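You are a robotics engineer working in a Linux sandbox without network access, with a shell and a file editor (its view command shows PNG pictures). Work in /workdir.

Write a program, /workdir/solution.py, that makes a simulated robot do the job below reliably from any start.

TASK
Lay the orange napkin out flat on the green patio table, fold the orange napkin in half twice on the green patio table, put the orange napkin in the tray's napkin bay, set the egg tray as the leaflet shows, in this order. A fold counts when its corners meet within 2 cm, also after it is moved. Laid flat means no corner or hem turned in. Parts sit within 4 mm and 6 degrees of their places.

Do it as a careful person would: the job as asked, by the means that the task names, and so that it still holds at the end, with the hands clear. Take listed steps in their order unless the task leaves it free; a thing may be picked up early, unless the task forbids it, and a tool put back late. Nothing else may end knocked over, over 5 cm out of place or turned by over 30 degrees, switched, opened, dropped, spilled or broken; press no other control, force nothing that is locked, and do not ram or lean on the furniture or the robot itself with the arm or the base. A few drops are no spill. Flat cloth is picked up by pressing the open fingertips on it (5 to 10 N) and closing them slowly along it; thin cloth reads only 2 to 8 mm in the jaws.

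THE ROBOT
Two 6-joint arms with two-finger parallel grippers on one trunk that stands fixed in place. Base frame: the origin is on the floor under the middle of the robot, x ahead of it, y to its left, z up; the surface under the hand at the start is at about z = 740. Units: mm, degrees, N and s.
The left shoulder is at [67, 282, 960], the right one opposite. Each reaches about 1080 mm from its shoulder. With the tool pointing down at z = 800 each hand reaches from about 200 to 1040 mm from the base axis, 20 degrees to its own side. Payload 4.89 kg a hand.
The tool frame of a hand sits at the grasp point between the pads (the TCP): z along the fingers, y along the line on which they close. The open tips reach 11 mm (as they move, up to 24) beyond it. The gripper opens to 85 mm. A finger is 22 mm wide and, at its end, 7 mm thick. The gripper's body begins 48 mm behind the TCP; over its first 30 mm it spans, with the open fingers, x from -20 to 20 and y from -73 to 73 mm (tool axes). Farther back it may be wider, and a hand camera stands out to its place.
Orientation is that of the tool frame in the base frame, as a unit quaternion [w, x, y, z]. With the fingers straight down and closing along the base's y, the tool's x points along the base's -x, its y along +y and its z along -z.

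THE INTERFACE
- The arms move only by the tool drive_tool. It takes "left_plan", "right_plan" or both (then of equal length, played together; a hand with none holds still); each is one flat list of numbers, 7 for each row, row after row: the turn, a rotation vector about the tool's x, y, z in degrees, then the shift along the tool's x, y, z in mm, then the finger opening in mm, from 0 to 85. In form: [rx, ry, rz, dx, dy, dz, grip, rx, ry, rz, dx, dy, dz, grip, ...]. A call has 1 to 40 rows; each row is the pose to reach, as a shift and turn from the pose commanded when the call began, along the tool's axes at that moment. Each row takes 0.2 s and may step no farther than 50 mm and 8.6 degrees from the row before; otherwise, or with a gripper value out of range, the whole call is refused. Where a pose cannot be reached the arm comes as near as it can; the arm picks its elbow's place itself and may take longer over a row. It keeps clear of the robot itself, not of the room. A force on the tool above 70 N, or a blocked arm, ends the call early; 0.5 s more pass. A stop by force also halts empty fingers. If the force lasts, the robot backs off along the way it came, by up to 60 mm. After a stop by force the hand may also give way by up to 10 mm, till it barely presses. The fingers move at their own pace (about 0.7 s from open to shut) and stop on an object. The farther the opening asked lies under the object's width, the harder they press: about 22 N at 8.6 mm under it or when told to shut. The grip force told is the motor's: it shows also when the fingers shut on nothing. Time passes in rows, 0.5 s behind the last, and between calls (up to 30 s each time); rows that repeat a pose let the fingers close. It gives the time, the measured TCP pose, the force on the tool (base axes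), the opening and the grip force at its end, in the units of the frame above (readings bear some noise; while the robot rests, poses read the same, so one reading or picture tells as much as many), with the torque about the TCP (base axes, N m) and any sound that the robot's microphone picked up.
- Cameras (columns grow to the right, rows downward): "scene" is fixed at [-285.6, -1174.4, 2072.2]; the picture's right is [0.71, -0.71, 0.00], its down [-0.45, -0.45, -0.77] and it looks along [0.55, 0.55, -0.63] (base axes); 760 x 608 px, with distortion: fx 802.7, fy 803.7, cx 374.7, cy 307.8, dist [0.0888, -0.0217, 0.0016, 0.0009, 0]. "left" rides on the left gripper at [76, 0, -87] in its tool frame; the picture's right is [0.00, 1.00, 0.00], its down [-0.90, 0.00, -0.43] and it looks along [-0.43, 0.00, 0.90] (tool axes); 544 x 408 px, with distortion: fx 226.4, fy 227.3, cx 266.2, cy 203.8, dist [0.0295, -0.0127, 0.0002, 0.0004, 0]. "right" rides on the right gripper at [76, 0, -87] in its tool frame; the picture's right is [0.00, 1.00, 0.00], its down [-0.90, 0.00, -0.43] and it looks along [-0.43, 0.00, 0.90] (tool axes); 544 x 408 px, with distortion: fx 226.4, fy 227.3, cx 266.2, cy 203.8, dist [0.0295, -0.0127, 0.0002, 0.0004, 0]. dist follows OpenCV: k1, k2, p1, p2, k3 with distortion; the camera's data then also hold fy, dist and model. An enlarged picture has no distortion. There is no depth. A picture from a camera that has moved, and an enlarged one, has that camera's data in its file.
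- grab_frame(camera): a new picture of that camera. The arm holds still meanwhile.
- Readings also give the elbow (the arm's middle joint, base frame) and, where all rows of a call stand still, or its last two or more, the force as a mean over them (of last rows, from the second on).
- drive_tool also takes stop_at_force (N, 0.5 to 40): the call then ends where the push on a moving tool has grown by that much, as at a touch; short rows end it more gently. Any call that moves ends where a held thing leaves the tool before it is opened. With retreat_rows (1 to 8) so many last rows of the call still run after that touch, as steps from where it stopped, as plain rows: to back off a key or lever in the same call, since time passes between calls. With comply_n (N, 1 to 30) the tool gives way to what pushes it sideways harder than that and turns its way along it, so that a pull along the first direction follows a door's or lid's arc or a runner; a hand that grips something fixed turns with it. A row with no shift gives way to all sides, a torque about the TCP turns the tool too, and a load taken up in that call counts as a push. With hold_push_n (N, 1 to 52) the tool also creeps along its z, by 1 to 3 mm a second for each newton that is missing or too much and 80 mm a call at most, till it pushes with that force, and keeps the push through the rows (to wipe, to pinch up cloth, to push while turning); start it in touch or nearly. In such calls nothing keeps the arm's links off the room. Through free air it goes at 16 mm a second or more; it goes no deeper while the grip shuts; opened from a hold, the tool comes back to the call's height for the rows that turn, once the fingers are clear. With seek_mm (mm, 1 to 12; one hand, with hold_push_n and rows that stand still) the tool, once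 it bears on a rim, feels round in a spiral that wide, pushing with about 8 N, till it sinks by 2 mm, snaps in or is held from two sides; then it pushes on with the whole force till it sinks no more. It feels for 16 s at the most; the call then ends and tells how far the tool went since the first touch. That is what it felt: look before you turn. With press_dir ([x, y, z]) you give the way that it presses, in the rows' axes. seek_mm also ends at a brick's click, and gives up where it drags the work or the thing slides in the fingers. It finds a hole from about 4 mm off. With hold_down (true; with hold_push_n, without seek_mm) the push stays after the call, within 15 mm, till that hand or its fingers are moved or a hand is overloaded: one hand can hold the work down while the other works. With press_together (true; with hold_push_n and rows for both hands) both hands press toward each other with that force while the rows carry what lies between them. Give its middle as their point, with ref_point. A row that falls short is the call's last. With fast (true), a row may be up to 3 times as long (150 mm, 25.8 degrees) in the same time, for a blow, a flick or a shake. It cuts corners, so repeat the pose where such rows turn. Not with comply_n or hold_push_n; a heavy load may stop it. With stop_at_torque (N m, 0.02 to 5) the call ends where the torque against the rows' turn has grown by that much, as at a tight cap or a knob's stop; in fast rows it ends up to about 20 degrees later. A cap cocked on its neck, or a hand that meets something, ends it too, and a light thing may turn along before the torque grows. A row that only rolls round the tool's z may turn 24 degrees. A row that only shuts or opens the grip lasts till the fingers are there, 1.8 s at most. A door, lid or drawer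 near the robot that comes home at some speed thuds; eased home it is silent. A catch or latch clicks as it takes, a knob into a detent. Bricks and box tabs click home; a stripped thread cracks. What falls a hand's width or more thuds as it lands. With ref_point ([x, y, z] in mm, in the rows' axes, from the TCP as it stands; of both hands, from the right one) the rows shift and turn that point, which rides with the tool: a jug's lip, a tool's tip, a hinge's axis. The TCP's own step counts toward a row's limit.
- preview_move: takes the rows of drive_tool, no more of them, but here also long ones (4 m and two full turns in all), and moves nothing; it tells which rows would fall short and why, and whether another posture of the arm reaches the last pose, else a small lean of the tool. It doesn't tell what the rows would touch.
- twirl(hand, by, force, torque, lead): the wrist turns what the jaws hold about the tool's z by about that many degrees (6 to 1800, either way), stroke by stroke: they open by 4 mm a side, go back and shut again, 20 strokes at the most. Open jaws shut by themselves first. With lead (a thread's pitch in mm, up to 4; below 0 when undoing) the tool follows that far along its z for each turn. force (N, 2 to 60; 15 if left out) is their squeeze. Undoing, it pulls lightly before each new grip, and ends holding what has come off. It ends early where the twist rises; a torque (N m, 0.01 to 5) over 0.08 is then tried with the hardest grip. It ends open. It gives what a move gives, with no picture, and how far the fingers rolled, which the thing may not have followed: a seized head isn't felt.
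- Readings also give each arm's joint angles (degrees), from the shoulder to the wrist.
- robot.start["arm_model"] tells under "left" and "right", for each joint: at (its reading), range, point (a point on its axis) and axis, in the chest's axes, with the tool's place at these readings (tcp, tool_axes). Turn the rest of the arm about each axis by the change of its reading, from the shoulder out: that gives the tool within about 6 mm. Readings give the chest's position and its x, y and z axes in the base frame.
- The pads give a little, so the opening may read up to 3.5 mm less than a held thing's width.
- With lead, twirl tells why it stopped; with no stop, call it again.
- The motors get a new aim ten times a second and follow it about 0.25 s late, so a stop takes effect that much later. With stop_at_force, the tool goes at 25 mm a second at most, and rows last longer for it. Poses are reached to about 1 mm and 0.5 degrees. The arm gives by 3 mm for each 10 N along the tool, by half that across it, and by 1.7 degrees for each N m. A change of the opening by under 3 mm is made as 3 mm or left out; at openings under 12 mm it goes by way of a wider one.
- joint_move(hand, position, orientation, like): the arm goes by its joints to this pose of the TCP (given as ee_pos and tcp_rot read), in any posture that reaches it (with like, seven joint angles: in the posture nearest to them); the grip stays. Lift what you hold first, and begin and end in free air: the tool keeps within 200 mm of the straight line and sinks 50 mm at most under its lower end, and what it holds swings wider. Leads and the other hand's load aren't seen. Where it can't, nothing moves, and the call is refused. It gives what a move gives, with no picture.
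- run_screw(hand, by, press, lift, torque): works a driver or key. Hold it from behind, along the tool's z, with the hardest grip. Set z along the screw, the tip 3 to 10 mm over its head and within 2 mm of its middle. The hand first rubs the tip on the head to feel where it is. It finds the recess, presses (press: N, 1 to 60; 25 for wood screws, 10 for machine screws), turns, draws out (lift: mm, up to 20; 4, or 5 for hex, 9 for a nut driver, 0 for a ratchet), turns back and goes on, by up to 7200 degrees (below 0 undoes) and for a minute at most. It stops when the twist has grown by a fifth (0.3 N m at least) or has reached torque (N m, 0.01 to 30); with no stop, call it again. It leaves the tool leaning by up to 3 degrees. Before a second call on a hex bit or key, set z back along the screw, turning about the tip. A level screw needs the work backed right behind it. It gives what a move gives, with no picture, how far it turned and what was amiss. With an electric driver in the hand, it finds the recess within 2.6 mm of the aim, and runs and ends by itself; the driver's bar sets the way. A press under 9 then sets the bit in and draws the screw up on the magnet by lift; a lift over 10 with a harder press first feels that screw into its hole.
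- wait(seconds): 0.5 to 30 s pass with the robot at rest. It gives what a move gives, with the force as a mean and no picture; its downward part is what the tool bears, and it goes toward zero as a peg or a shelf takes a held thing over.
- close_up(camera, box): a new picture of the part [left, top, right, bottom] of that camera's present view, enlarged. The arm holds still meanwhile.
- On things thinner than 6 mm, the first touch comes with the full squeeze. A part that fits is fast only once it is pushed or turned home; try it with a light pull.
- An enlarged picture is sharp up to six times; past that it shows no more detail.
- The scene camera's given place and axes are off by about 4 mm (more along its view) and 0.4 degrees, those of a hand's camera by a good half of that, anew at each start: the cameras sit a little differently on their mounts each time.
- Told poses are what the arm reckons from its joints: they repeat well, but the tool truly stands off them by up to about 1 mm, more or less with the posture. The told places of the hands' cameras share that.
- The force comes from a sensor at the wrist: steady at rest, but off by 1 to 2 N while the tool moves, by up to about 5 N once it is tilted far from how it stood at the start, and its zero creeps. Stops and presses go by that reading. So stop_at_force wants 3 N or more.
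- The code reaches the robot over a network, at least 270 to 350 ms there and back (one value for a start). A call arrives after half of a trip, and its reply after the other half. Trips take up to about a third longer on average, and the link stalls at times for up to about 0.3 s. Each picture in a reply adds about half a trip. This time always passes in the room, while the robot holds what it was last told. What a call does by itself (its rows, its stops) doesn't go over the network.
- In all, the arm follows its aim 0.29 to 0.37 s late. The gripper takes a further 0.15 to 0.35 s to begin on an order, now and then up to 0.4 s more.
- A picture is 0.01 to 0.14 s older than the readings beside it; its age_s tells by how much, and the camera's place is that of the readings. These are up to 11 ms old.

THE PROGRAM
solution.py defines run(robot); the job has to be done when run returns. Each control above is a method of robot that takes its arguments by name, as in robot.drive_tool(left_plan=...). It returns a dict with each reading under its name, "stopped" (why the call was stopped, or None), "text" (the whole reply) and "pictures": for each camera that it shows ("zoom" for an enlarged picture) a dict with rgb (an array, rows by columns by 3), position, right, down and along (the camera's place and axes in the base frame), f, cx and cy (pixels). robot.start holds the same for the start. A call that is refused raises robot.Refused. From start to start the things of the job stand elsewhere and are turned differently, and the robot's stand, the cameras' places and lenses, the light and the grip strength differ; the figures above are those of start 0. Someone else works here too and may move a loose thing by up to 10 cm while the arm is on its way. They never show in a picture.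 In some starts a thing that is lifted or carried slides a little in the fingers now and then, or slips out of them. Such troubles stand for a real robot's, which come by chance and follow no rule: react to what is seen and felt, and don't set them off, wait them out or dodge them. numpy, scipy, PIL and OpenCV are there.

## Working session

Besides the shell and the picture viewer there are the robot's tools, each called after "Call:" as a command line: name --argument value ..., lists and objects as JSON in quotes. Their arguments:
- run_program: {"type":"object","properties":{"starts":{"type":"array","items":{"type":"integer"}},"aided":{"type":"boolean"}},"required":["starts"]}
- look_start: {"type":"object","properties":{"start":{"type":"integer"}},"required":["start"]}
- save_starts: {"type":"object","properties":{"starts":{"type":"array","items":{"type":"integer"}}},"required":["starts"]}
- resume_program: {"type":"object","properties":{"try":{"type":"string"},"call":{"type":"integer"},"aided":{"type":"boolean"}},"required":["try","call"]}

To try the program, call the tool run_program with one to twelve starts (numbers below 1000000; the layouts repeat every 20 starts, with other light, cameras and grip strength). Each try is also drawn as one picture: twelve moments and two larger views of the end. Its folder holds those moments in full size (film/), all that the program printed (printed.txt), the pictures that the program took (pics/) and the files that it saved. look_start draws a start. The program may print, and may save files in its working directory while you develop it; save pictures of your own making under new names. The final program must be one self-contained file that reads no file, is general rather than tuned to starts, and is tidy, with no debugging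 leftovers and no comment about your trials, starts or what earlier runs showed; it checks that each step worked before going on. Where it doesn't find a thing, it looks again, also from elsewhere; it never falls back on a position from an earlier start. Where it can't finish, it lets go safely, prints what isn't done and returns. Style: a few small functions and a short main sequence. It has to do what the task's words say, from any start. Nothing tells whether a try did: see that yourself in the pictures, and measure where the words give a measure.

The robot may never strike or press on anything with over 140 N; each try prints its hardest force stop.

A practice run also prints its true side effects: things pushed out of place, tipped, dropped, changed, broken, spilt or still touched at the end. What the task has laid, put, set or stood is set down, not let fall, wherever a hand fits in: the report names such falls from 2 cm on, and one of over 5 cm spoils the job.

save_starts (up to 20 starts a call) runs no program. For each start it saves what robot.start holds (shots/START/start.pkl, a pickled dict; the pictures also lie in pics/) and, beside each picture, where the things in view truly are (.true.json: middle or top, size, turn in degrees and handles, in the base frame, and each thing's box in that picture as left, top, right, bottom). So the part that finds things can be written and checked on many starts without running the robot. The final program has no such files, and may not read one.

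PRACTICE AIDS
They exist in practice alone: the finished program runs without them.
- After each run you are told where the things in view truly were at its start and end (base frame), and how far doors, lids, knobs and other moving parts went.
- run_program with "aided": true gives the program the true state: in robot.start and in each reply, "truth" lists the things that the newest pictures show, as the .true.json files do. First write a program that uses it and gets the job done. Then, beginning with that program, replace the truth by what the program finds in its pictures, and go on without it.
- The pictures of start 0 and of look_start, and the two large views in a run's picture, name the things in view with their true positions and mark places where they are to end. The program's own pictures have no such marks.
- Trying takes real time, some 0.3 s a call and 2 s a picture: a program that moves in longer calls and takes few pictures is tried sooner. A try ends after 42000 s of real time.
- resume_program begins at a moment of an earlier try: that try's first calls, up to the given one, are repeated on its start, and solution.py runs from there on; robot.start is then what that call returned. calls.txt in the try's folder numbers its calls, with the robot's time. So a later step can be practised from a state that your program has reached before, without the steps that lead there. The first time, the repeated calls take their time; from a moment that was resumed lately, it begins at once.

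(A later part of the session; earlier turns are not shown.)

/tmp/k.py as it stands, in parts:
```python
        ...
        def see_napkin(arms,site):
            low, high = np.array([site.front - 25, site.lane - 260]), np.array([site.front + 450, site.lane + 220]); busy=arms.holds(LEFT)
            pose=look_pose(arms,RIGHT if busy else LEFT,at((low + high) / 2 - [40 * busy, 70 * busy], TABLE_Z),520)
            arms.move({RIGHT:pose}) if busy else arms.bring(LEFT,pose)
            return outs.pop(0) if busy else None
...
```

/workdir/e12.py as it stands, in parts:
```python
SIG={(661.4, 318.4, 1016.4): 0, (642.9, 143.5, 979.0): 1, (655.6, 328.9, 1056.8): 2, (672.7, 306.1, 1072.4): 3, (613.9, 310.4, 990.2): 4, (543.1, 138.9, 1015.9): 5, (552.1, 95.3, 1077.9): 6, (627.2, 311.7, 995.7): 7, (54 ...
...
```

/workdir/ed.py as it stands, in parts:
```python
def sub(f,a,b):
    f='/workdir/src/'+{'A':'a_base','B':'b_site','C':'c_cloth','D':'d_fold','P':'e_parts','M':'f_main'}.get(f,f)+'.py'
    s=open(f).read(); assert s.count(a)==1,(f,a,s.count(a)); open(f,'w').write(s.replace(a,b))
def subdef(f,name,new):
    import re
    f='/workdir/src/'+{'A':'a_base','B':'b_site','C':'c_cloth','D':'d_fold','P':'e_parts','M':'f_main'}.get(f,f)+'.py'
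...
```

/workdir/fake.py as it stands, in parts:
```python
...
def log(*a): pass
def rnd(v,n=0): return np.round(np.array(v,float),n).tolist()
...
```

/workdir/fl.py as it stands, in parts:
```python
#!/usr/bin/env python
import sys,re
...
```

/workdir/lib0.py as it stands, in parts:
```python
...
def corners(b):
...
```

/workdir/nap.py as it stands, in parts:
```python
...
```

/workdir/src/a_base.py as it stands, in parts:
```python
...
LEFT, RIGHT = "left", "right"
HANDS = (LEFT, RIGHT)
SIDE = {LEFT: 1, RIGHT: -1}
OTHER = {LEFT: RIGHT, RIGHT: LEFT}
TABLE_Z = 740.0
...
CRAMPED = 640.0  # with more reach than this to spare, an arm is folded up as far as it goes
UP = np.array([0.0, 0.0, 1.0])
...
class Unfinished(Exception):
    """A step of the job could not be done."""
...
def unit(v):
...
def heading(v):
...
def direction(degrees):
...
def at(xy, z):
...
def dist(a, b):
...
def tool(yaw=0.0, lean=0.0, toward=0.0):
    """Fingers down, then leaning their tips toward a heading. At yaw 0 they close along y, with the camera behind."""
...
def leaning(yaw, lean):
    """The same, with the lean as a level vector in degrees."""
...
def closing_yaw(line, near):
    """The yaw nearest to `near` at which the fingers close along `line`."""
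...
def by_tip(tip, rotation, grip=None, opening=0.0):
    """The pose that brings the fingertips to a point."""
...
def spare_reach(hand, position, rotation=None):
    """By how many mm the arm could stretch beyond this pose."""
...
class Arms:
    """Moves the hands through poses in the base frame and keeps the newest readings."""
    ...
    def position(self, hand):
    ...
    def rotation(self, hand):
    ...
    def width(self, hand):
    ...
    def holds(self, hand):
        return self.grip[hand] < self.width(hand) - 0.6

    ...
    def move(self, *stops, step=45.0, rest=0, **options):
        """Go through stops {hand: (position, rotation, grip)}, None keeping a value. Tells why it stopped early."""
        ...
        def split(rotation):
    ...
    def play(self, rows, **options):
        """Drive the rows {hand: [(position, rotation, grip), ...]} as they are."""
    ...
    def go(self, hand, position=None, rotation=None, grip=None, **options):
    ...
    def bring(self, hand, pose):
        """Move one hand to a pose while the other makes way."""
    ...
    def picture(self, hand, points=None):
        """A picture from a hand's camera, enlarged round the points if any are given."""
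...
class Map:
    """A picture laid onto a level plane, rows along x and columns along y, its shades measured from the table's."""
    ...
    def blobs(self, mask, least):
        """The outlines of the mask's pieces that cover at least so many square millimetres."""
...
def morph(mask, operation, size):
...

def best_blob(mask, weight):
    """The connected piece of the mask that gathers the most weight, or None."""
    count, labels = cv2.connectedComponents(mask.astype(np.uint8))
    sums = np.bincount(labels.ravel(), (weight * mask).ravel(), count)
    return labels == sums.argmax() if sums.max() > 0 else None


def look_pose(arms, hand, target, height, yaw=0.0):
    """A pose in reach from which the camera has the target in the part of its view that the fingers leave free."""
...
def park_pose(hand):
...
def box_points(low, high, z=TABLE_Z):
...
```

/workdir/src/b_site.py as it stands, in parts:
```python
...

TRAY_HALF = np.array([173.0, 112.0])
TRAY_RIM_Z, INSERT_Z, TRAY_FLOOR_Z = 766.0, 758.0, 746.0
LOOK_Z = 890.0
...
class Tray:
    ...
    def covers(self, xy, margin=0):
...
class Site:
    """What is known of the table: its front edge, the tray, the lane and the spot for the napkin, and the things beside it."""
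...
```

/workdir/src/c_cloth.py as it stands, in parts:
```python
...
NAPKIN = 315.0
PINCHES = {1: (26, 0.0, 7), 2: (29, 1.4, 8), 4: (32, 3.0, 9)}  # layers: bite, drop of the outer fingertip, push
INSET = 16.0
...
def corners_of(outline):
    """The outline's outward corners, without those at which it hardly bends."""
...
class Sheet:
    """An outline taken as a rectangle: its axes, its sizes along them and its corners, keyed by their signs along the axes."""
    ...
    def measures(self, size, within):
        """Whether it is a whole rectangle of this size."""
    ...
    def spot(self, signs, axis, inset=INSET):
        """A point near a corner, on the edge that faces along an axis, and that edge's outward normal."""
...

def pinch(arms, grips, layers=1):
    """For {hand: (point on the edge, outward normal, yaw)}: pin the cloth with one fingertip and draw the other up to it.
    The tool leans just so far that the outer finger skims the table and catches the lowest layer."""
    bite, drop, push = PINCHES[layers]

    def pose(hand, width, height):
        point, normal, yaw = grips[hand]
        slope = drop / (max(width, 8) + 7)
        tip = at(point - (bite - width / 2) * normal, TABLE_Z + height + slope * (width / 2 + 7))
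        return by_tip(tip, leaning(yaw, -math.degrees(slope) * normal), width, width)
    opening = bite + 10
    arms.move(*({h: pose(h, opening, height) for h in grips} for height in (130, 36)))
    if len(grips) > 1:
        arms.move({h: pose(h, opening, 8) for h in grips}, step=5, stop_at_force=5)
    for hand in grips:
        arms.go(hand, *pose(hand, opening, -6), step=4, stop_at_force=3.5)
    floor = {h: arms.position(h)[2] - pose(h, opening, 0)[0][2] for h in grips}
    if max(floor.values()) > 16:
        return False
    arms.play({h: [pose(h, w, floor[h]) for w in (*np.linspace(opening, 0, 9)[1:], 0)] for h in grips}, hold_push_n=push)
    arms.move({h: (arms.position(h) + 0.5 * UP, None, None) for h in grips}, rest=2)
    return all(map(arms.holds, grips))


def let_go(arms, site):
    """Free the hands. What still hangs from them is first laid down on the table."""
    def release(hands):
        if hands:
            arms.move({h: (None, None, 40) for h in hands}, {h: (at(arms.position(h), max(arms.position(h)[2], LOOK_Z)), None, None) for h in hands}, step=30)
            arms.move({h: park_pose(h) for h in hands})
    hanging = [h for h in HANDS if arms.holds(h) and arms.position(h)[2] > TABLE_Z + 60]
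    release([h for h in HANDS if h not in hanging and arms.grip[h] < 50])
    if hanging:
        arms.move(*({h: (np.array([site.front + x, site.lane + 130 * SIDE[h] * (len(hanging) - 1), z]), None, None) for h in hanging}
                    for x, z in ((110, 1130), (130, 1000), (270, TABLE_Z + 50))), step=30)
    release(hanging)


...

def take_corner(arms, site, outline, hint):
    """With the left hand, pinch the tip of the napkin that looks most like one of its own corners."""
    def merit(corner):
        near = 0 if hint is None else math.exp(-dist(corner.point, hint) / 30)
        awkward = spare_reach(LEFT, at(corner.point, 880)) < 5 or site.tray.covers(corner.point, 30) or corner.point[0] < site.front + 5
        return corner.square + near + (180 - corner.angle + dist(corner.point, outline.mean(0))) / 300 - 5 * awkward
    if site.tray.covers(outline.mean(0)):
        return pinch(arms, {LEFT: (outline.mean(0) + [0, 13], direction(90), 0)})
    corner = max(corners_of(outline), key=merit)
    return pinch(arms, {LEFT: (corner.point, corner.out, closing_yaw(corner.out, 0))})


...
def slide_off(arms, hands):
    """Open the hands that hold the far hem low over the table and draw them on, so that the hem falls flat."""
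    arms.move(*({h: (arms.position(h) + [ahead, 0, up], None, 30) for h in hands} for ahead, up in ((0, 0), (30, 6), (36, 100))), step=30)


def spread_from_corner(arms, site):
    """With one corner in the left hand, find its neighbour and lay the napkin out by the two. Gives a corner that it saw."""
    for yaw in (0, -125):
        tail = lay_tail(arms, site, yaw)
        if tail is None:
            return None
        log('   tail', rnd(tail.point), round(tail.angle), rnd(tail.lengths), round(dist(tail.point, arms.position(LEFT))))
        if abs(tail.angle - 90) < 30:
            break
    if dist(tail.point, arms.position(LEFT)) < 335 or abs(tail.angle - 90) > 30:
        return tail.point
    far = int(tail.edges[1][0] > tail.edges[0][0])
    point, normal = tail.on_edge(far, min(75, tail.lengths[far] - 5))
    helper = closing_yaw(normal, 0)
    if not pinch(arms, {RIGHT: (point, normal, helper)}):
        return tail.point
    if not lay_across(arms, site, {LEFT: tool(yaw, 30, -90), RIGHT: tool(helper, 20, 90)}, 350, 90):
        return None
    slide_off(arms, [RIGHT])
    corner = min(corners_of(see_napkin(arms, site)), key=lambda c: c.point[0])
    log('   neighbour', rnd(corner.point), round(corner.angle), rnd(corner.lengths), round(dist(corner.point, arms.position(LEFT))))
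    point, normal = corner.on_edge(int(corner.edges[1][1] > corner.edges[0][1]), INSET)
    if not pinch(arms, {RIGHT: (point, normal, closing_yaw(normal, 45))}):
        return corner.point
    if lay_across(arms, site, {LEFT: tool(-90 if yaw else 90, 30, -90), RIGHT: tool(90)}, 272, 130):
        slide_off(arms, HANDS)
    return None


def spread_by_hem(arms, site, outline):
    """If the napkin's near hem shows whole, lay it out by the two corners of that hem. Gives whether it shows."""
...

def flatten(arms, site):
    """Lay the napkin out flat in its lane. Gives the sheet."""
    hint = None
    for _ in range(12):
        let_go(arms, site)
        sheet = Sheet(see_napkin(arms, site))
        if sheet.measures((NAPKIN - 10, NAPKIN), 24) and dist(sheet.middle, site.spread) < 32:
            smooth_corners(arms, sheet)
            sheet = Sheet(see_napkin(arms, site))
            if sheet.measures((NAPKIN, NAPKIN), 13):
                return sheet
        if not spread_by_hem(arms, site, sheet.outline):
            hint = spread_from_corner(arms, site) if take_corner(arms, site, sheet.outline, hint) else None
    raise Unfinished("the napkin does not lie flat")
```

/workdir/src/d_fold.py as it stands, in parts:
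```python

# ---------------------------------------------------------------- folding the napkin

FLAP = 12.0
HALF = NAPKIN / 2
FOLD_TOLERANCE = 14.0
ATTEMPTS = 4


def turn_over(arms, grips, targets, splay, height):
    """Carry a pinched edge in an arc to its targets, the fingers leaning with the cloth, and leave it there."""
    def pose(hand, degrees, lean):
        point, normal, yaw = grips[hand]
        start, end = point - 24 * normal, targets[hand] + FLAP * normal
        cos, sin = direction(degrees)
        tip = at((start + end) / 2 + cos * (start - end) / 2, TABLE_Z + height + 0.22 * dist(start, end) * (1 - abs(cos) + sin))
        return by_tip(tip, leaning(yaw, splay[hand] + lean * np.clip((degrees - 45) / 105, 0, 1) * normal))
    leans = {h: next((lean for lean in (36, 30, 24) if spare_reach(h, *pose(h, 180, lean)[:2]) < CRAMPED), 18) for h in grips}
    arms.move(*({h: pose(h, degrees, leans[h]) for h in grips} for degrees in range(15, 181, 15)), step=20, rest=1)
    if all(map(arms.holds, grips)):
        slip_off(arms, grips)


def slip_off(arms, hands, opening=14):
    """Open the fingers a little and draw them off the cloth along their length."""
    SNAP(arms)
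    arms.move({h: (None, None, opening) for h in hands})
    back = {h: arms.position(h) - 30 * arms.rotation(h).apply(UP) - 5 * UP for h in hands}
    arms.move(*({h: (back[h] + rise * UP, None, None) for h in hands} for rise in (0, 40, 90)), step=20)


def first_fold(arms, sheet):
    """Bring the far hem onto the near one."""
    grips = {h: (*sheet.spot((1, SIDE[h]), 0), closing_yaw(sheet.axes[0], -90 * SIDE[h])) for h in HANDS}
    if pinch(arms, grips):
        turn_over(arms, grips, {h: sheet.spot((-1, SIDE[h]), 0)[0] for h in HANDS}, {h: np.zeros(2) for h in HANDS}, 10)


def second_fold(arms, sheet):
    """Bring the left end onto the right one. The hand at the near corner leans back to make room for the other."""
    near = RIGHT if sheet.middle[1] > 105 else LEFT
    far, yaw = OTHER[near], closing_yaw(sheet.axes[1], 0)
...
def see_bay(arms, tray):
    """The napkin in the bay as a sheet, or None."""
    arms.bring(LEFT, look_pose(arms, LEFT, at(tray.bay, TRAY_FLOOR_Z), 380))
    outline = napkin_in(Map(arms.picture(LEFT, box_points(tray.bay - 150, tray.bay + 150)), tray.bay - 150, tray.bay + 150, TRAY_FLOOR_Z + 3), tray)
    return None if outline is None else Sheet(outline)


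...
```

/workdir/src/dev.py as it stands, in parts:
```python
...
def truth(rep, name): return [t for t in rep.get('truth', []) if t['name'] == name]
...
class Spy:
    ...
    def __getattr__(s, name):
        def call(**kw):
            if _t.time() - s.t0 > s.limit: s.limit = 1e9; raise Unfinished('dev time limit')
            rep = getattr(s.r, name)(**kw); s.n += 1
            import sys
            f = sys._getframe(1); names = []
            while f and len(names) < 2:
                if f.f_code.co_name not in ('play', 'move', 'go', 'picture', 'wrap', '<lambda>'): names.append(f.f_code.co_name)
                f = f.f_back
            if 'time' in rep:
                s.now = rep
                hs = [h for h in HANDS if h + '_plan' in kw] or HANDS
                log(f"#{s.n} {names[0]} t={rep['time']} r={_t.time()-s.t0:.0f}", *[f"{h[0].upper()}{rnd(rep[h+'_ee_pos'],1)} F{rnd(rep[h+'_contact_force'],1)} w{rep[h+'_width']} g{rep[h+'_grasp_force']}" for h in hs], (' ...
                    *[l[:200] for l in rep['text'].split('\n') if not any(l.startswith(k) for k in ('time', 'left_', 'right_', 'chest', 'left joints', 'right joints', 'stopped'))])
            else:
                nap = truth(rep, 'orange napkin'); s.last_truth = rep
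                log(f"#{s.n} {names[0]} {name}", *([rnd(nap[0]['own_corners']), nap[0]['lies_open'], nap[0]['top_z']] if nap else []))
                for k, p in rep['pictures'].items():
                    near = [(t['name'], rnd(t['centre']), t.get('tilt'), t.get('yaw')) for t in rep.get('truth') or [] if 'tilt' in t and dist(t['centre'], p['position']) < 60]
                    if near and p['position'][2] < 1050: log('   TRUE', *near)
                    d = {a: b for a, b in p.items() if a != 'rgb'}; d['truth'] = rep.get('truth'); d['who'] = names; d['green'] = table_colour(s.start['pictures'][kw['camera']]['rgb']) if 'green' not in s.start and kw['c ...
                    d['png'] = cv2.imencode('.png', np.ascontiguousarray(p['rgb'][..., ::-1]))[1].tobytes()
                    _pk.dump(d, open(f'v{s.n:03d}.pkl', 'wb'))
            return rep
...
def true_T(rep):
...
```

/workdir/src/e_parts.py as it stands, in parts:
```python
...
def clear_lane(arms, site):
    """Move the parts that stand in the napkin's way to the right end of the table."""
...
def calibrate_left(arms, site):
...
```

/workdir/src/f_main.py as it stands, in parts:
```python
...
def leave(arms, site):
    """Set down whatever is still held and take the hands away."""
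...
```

View /workdir/v/a.png

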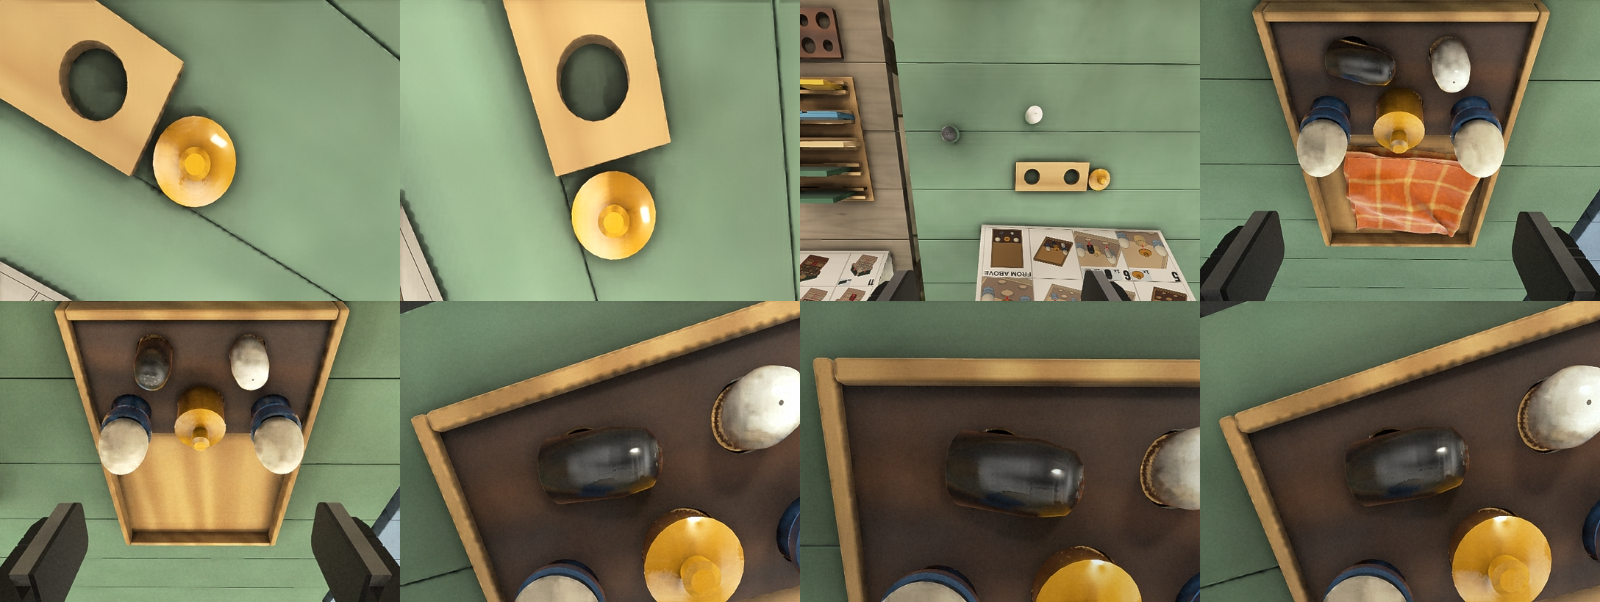

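```bash
cd /workdir
cat > /tmp/e.py <<'EOF'
from ed import *
sub('A','return self.grip[hand] < self.width(hand) - 0.6','return self.grip[hand] < self.width(hand) - 1.0')
subdef('A','best_blob','')
sub('C','PINCHES = {1: (26, 0.0, 7), 2: (29, 1.4, 8), 4: (32, 3.0, 9)}','PINCHES = {1: (28, 0.0, 7), 2: (34, 1.4, 14), 4: (34, 3.0, 9)}')
subdef('C','napkin_in','''
def cloth_in(plan, tray):
    """Where a map shows the napkin. Its paler hem counts only where it can't be the tray's wood."""
    orange = morph((plan.red > 0.55) & (plan.red - plan.blue > 0.85) & plan.seen, cv2.MORPH_OPEN, 5)
    hem = (plan.red - plan.blue > 0.42) & morph(orange, cv2.MORPH_DILATE, 25) & ~tray.covers(plan.xy, 6)
    return morph(morph(orange | hem, cv2.MORPH_CLOSE, 11), cv2.MORPH_ERODE, 3) & plan.seen


def napkin_in(plan, tray):
    """The napkin's outline on a map, anticlockwise, or None."""
    outlines = plan.blobs(cloth_in(plan, tray), 6000)
    if not outlines:
        return None
    outline = max(outlines, key=area)
    return outline if cv2.contourArea(outline.astype(np.float32), True) > 0 else outline[::-1]
''')
sub('C','def pinch(arms, grips, layers=1):','def pinch(arms, grips, layers=1, deeper=0):')
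sub('C','''    bite, drop, push = PINCHES[layers]
''','''    bite, drop, push = np.add(PINCHES[layers], (deeper, 0, 0)).tolist()
''')
sub('C','opening = bite + 10','opening = bite + (8 if layers == 1 else 5)')
sub('C','''    arms.play({h: [pose(h, w, floor[h]) for w in (*np.linspace(opening, 0, 9)[1:], 0)] for h in grips}, hold_push_n=push)
''','''    if layers == 2:
        arms.play({h: [pose(h, opening, floor[h])] * 6 for h in grips}, hold_push_n=push)
    widths = [*np.linspace(opening, 0, 9 if layers == 1 else 13)[1:], 0]
    arms.play({h: [pose(h, w, floor[h]) for w in widths] for h in grips}, hold_push_n=push)
''')
sub('C','''            arms.move({h: (None, None, 40) for h in hands}, {h: (at(arms.position(h), max(arms.position(h)[2], LOOK_Z)), None, None) for h in hands}, step=30)
''','''            low = {h: (at(arms.position(h), min(arms.position(h)[2], TABLE_Z + 80)) if arms.holds(h) else None, None, None) for h in hands}
            high = {h: (at(arms.position(h), max(arms.position(h)[2], LOOK_Z)), None, None) for h in hands}
            arms.move(low, {h: (None, None, 40) for h in hands}, high, step=30)
''')
sub('C','arms.position(h)[2] > TABLE_Z + 60]','arms.position(h)[2] > TABLE_Z + 170]')
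subdef('C','take_corner','''
def take_corner(arms, site, outline, hint, missed):
    """With the left hand, pinch the tip of the napkin that looks most like one of its own corners. Notes a miss."""
    def handy(corner):
        free = not site.tray.covers(corner.point, 30) or np.abs(site.tray.axes @ (corner.point - site.tray.bay)).max() < BAY_HALF - 15
        return free and spare_reach(LEFT, at(corner.point, 880)) > 5 and corner.point[0] > site.front + 5

    def merit(corner):
        near = 0 if hint is None else 1.5 * math.exp(-dist(corner.point, hint) / 30)
        tried = sum(dist(corner.point, point) < 25 for point in missed)
        return corner.square + near - 0.6 * tried + (180 - corner.angle + dist(corner.point, outline.mean(0))) / 300
    corner = max(filter(handy, corners_of(outline)), key=merit, default=None)
    point, out = (corner.point, corner.out) if corner else (outline.mean(0) + [0, 14], direction(90))
    taken = pinch(arms, {LEFT: (point, out, closing_yaw(out, 0))}, deeper=min(12 * len(missed), 24))
    missed.append(point)
    return taken
''')
sub('B','TRAY_HALF = np.array([173.0, 112.0])','TRAY_HALF, BAY_HALF = np.array([173.0, 112.0]), 103.0')
sub('C','''        if abs(tail.angle - 90) < 30:
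            break
    if dist(tail.point, arms.position(LEFT)) < 335 or abs(tail.angle - 90) > 30:
        return tail.point
''','''        length = dist(tail.point, arms.position(LEFT))
        if abs(tail.angle - 90) < 30 or length < 310:
            break
    if abs(tail.angle - 90) > 30 or length < 335:
        return tail.point
''')
sub('C','''    arms.move(*({h: (arms.position(h) + [ahead, 0, up], None, 30) for h in hands} for ahead, up in ((0, 0), (30, 6), (36, 100))), step=30)''',
'''    path = ((0, 0, 0), (30, 0, 6), (36, 25 if len(hands) == 1 else 0, 100))
    arms.move(*({h: (arms.position(h) + shift, None, 30) for h in hands} for shift in path), step=30)''')
sub('C','''def flatten(arms, site):
    """Lay the napkin out flat in its lane. Gives the sheet."""
    hint = None
    for _ in range(12):''','''def flatten(arms, site, hint=None):
    """Lay the napkin out flat in its lane, beginning at a corner near the hint. Gives the sheet."""
    missed = []
    for _ in range(16):''')
sub('C','''        if not spread_by_hem(arms, site, sheet.outline):
            hint = spread_from_corner(arms, site) if take_corner(arms, site, sheet.outline, hint) else None
''','''        if not spread_by_hem(arms, site, sheet.outline) and take_corner(arms, site, sheet.outline, hint, missed):
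            hint = spread_from_corner(arms, site)
            if hint is not None or not arms.grip[LEFT] == 0:
                missed.clear()
''')
open('/workdir/src/d_fold.py','w').write('''

# ---------------------------------------------------------------- folding the napkin

HALF = NAPKIN / 2
FOLD_TOLERANCE = 14.0
ATTEMPTS = 4
ARC = (0.22, 0.22)


def flap(layers):
    """How far inside an edge the fingertips are when they hold it."""
    return PINCHES[layers][0] - 9


def see_corner(arms, site, hand, sheet, signs):
    """Where a corner of the sheet lies now, or None if the table is bare there."""
    corner = sheet.corners[signs]
    plan = Map(arms.picture(hand, box_points(corner - 55, corner + 55)), corner - 38, corner + 38)
    points = plan.xy[cloth_in(plan, site.tray)] @ sheet.axes.T * signs
    found = points[points.sum(1) > points.sum(1).max() - 30].max(0) * signs @ sheet.axes if len(points) > 200 else None
    log('   corner', hand, signs, len(points), None if found is None else (rnd(found), rnd(found - corner)))
    return found


class Fold:
    """The bringing of the sheet's edge that faces along an axis onto the opposite one.
    Each hand has its side of that edge, how far from the corner it grips and lands, and a sideways lean."""

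    def __init__(self, sheet, axis, layers, plans):
        self.sheet, self.layers, self.normal = sheet, layers, sheet.axes[axis]
        self.starts, self.ends, self.grips, self.targets, self.splay = {}, {}, {}, {}, {}
        for hand, (side, grips, lands, yaw, splay) in plans.items():
            self.starts[hand], self.ends[hand] = ((side, end) if axis else (end, side) for end in (1, -1))
            self.grips[hand] = (*sheet.spot(self.starts[hand], axis, grips), closing_yaw(self.normal, yaw))
            self.targets[hand] = sheet.spot(self.ends[hand], axis, lands)[0] + flap(layers) * self.normal
            self.splay[hand] = splay * sheet.axes[1 - axis]

    def pose(self, hand, degrees, lean=0):
        """A hand's pose so far along the arc, its fingers leaning more and more with the cloth."""
        point, normal, yaw = self.grips[hand]
        start, end = point - (flap(self.layers) + 6) * normal, self.targets[hand]
        cos, sin = direction(degrees)
        height = 7 + 3 * self.layers * min(1, degrees / 45) + dist(start, end) * (ARC[0] * (1 - abs(cos)) + ARC[1] * sin)
        tip = at((start + end) / 2 + cos * (start - end) / 2, TABLE_Z + height)
        return by_tip(tip, leaning(yaw, self.splay[hand] + lean * np.clip((degrees - 45) / 105, 0, 1) * normal))

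    def swing(self, arms, first, last):
        """Go along the arc. Gives whether both hands still hold the cloth."""
        leans = {h: next((lean for lean in (36, 30, 24) if spare_reach(h, *self.pose(h, 180, lean)[:2]) < CRAMPED), 18) for h in HANDS}
        steps = np.linspace(first, last, abs(last - first) // 15 + 1)[1:]
        arms.move(*({h: self.pose(h, degrees, leans[h]) for h in HANDS} for degrees in steps), step=20)
        return all(map(arms.holds, HANDS))

    def turn_over(self, arms, site):
        """Lift the pinched edge and put it back if a layer stays behind; else lay it on the corners where they lie by then."""
        if not self.swing(arms, 0, 45) or any(see_corner(arms, site, h, self.sheet, self.starts[h]) is not None for h in HANDS):
            self.swing(arms, 15, 0)
            return
        if self.swing(arms, 45, 135):
            for hand, signs in self.ends.items():
                corner = see_corner(arms, site, hand, self.sheet, signs)
                if corner is not None and dist(corner, self.sheet.corners[signs]) < 30:
                    self.targets[hand] += corner - self.sheet.corners[signs]
            self.swing(arms, 135, 180)
        slip_off(arms, HANDS)


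def slip_off(arms, hands, opening=22):
    """Raise the upper finger and draw both off the cloth along their length."""
    def path(hand):
        closing, along = arms.rotation(hand).apply([[0, 1, 0], [0, 0, 1]])
        opened = arms.position(hand) + (opening - 14) / 2 * np.sign(closing[2]) * closing
        return [opened] * 2 + [opened - 30 * along + rise * UP for rise in (-5, 35, 85)]
    SNAP(arms)
    paths = {h: path(h) for h in hands}
    arms.move({h: (paths[h][0], None, opening) for h in hands}, rest=2)
    arms.move(*({h: (paths[h][k], None, None) for h in hands} for k in range(1, 5)), step=20)


def first_fold(arms, site, sheet):
    """Bring the far hem onto the near one."""
    fold = Fold(sheet, 0, 1, {h: (SIDE[h], INSET + 2, INSET - 1, -90 * SIDE[h], 0) for h in HANDS})
    if pinch(arms, fold.grips):
        fold.turn_over(arms, site)


def second_fold(arms, site, sheet):
    """Bring the left end onto the right one. The hand at the near corner leans back to make room for the other."""
    near = RIGHT if sheet.middle[1] > 105 else LEFT
    far = OTHER[near]
    fold = Fold(sheet, 1, 2, {near: (-1, 26, 32, 0, 29), far: (1, 15, 7, 0, 0)})
    arms.go(far, *park_pose(far))
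    if pinch(arms, {near: fold.grips[near]}, 2):
        arms.move({near: (arms.position(near) + 7 * UP, None, None)}, {near: fold.pose(near, 3)})
        if pinch(arms, {far: fold.grips[far]}, 2):
            fold.turn_over(arms, site)


def carry_to_bay(arms, site, sheet):
    """Take the folded napkin by the middle of its last crease and draw it over the tray's rim into the bay."""
    point, normal = sheet.middle + sheet.size[1] / 2 * sheet.axes[1], sheet.axes[1]
    if not pinch(arms, {LEFT: (point, normal, closing_yaw(normal, 0))}, 4):
        return
    out = site.tray.axes[1]
    start, end = arms.position(LEFT)[:2], site.tray.bay + (HALF / 2 - flap(4) + 6) * out

    def pose(xy, height, lean, turn=0):
        return {LEFT: by_tip(at(xy, TABLE_Z + height), tool(closing_yaw(out, 0) + turn, lean, heading(-out) + turn))}
    if CARRY == 0:
        arms.move(pose(start, 30, 0), pose(start - 30 * out, 190, 0), pose(end - 270 * out, 185, 0), pose(end - 240 * out, 148, 5), step=25, rest=3)
        path = ((150, 135, 10), (110, 105, 15), (70, 65, 22), (35, 36, 25), (0, 22, 25))
    else:
        arms.move(pose(start, 30, 5), pose(start + 30 * out, 90, 15, -15), pose((start + end - 220 * out) / 2, 100, 15, -40), pose(end - 250 * out, 100, 15, -20), step=20)
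        path = ((170, 100, 15), (110, 90, 15), (70, 65, 22), (35, 36, 25), (0, 22, 25))
    if arms.holds(LEFT):
        arms.move(*(pose(end - back * out, height, lean) for back, height, lean in path), step=18)
        slip_off(arms, [LEFT], 28)


def see_bay(arms, tray):
    """The napkin in the bay as a sheet, or None."""
    arms.bring(LEFT, look_pose(arms, LEFT, at(tray.bay, TRAY_FLOOR_Z), 380))
    outline = napkin_in(Map(arms.picture(LEFT, box_points(tray.bay - 150, tray.bay + 150)), tray.bay - 150, tray.bay + 150, TRAY_FLOOR_Z + 3), tray)
    return None if outline is None else Sheet(outline)


def pat_corners(arms, sheet):
    """Stroke the loose corners of the napkin in the bay outward with shut fingertips."""
    out = unit(-sheet.axes.sum(0))

    def pose(short, height):
        return {LEFT: by_tip(at(sheet.corners[-1, -1] - short * out, TRAY_FLOOR_Z + height), tool(closing_yaw(out, 0)), 0)}
    arms.move(pose(58, 130), pose(58, 20))
    arms.move(pose(50, 14), pose(32, 10), pose(21, 7), pose(17, 3), step=5, rest=2)
    arms.move(pose(17, 130))


def try_fold(arms, site, fold, sheet, size):
    """Make a fold, again if the sheet was left as it lay. Gives the sheet and whether it is now of that size."""
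    for _ in range(4):
        fold(arms, site, sheet)
        let_go(arms, site)
        before, sheet = sheet, Sheet(see_napkin(arms, site))
        if sheet.measures(size, FOLD_TOLERANCE):
            return sheet, True
        if not sheet.measures(before.size, FOLD_TOLERANCE) or dist(sheet.middle, before.middle) > 30:
            break
    return sheet, False


def stow_once(arms, site, hint):
    """Lay the napkin flat, fold it twice and put it into the bay. Gives the sheet as it was last seen, and whether all went well."""
    sheet = flatten(arms, site, hint)
    for fold, size in ((first_fold, (HALF, NAPKIN)), (second_fold, (HALF, HALF))):
        sheet, folded = try_fold(arms, site, fold, sheet, size)
        if not folded:
            return sheet, False
    carry_to_bay(arms, site, sheet)
    let_go(arms, site)
    stowed = see_bay(arms, site.tray)
    if stowed is None:
        return sheet, False
    pat_corners(arms, stowed)
    return see_bay(arms, site.tray), True


def stow_napkin(arms, site):
    hint = None
    for _ in range(ATTEMPTS):
        sheet, done = stow_once(arms, site, hint)
        if done:
            return
        hint = sheet.corners[-1, -1]
    raise Unfinished("the napkin is not folded and in its bay")
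''')
sub('C','''            if hint is not None or not arms.grip[LEFT] == 0:
                missed.clear()
''','''            if arms.holds(LEFT) or arms.grip[LEFT]:
                missed.clear()
''')
sub('dev',"""*[l[:200] for l in rep['text']""","""*([str(rnd(truth(rep, 'orange napkin')[0]['own_corners']))] if truth(rep, 'orange napkin') and names[0] in ('swing', 'carry_to_bay', 'pinch', 'slip_off', 'second_fold') else []), *([f"M{rnd(rep[h+'_moment'],2)}" for h in hs] if names[0] == 'pinch' else []),
                    *[l[:200] for l in rep['text']""")
EOF
PYTHONPATH=. python /tmp/e.py
python - <<'EOF'
s=open('/workdir/e12.py').read().split('\n')
open('/workdir/e13.py','w').write(s[0]+'''
FOLD_TOLERANCE=26.
def SNAP(arms):
    arms.robot.grab_frame(camera='scene')
def run(robot):
    global CARRY,ARC
    s=SIG[min(SIG,key=lambda k:np.linalg.norm(np.array(k)-robot.start['left_ee_pos']))]
    i=[0,2,10,12,13,16,18,19,1,7,6,9].index(s)
    robot=Spy(robot); arms=Arms(robot); T=true_T(robot.start)
    site=Site(arms); calibrate_left(arms,site); clear_lane(arms,site); hint=None
    robot.limit=6000
    try:
        for c in range(9):
            CARRY=(i+c)%2; ARC=((0.22,0.22),(0.36,0.11))[(i//2+c)%2]; PINCHES[2]=((34,1.4,14),(39,1.4,14),(34,1.4,8))[(i//4+c)%3]
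            log('CYCLE',c,CARRY,ARC,PINCHES[2])
            sheet,done=stow_once(arms,site,hint); hint=sheet.corners[-1,-1]; print(done,end=' ')
            if _t.time()-robot.t0>4500: break
    except Unfinished as e: log('UNFINISHED',e); print(e)
    leave(arms,site)
''')
EOF
./mk.sh e13.py; python undef.py; cat /tmp/k.py; sed -n 1,60p fake.py
```

```text
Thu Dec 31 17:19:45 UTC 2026
undefined set()
unused ['force'] []
exec(open('/workdir/fake.py').read())
DRAG=50
for T in [(680,120),(680,70),(730,-80),(830,120),(880,-80),(880,120)]:
    s=FSite(T); f,l=s.front,s.lane; m=s.spread[0]
    for flip in (0,1):
        r=Fake(); a=Arms(r); a.move({h:park_pose(h) for h in HANDS})
        outs=[poly((f+125,l-100),(f+220,l-10),(f+150,l+250),(f+30,l-10))[::1] , poly((f+40,l-10),(f+290,l-210),(f+290,l+160))]
        if flip: outs.insert(0,poly((f+125,l-60),(f+220,l-30),(f+150,l+250),(f+30,l-30)))
        def see_napkin(arms,site):
            low, high = np.array([site.front - 25, site.lane - 260]), np.array([site.front + 450, site.lane + 220]); busy=arms.holds(LEFT)
            pose=look_pose(arms,RIGHT if busy else LEFT,at((low + high) / 2 - [40 * busy, 70 * busy], TABLE_Z),520)
            arms.move({RIGHT:pose}) if busy else arms.bring(LEFT,pose)
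            return outs.pop(0) if busy else None
        see_napkin(a,s); take_corner(a,s,rect(f+150,f+300,l-80,l+80),None); spread_from_corner(a,s); let_go(a,s); see_napkin(a,s)
        if not flip:
            flat=rect(m-157,m+158,l-157,l+158)
            spread_by_hem(a,s,flat); let_go(a,s); see_napkin(a,s); smooth_corners(a,Sheet(flat)); see_napkin(a,s)
            first_fold(a,Sheet(flat)); let_go(a,s); see_napkin(a,s); second_fold(a,Sheet(rect(m-157,m,l-157,l+158))); let_go(a,s)
            for v in (((0,1),1,0),((-1,-1),0,-135),((-1,0),0,180),((1,1),1,45)):
                see_napkin(a,s); carry_to_bay(a,Sheet(rect(m-157,m,l-157,l)),s.tray,*v); let_go(a,s)
        report((T,flip),r)
"""kinematic fake robot: IK error and arm clearance along what the program commands"""
exec(open('/workdir/kin.py').read())
def log(*a): pass
def rnd(v,n=0): return np.round(np.array(v,float),n).tolist()
def SNAP(a): pass
for n in ('b_site','c_cloth','d_fold','e_parts'): exec(open(f'/workdir/src/{n}.py').read())
ST=pickle.load(open('/workdir/shots/0/start.pkl','rb'))
class Fake:
    def __init__(s):
        s.start=dict(ST); s.r=dict(ST); s.q={h:None for h in HANDS}; s.worst={}
        s.pose={h:(np.array(ST[h+'_ee_pos']),Rotation.from_quat(np.roll(ST[h+'_tcp_rot'],-1))) for h in HANDS}
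        for h in HANDS: s.q[h]=ik(h,*s.pose[h])[0]
    def drive_tool(s,**k):
        f=sys._getframe(1)
        while f.f_code.co_name in ('play','move','go','bring'): f=f.f_back
        name=f.f_code.co_name+('/'+f.f_back.f_code.co_name if f.f_code.co_name in('pinch','slip_off') else ''); base=dict(s.pose); plans={h:np.reshape(k[h+'_plan'],(-1,7)) for h in HANDS if h+'_plan' in k}
        for h,p in plans.items():
            d=np.diff(np.vstack([np.zeros(7),p]),axis=0); assert np.linalg.norm(d[:,3:6],axis=1).max()<50,name
            rs=[Rotation.identity()]+[Rotation.from_rotvec(r,degrees=True) for r in p[:,:3]]; assert max((a.inv()*b).magnitude() for a,b in zip(rs,rs[1:]))<math.radians(8.6),name
        for i in range(len(next(iter(plans.values())))):
            w=s.worst.setdefault(name,[0,999,0,None]); stop=False
            for h,p in plans.items():
                pos,rot=base[h][0]+base[h][1].apply(p[i,3:6]),base[h][1]*Rotation.from_rotvec(p[i,:3],degrees=True)
                if 'stop_at_force' in k and pos[2]<764.5: pos[2]=764.5
                s.pose[h]=(pos,rot); q,e=ik(h,pos,rot,s.q[h]); sp=spare_reach(h,pos,rot); q=s.q[h] if e>20 else q; e=max(-sp+8,sp-650,e if 10<sp<640 else 0); w[2]=max(w[2],np.abs(q-s.q[h]).max()); s.q[h]=q
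                if e>w[0]: w[0]=e; w[3]=(h[0],rnd(pos),rnd(q))
                s.r[h+'_ee_pos']=pos; s.r[h+'_tcp_rot']=np.roll(rot.as_quat(),1); s.r[h+"_width"]=max(p[i,6],2.0*("smooth" not in name))
            w[1]=min(w[1],clearance(s.q[LEFT],s.q[RIGHT])[0])
        s.r['stopped']=None; return dict(s.r)
class FSite:
    def __init__(s,T): s.front,s.lane=T[0]-355,T[1]+10; s.spread=np.array([.88*s.front+246,s.lane]); s.tray=Tray(np.array(T)+[-142,338],0,(0,0))
def poly(*p):
    p=np.array(p,float); return np.vstack([np.linspace(a,b,100,endpoint=False) for a,b in zip(p,np.roll(p,-1,0))])
def rect(x0,x1,y0,y1): return poly((x0,y0),(x1,y0),(x1,y1),(x0,y1))
def report(T,r,lim=25):
    print(T,*[f"\n    {k}: err {v[0]:.0f} {v[3] if v[0]>1.5 else ''} clear {v[1]:.0f} dq {v[2]:.0f}" for k,v in r.worst.items() if v[0]>1.5 or v[1]<lim or v[2]>22])
```

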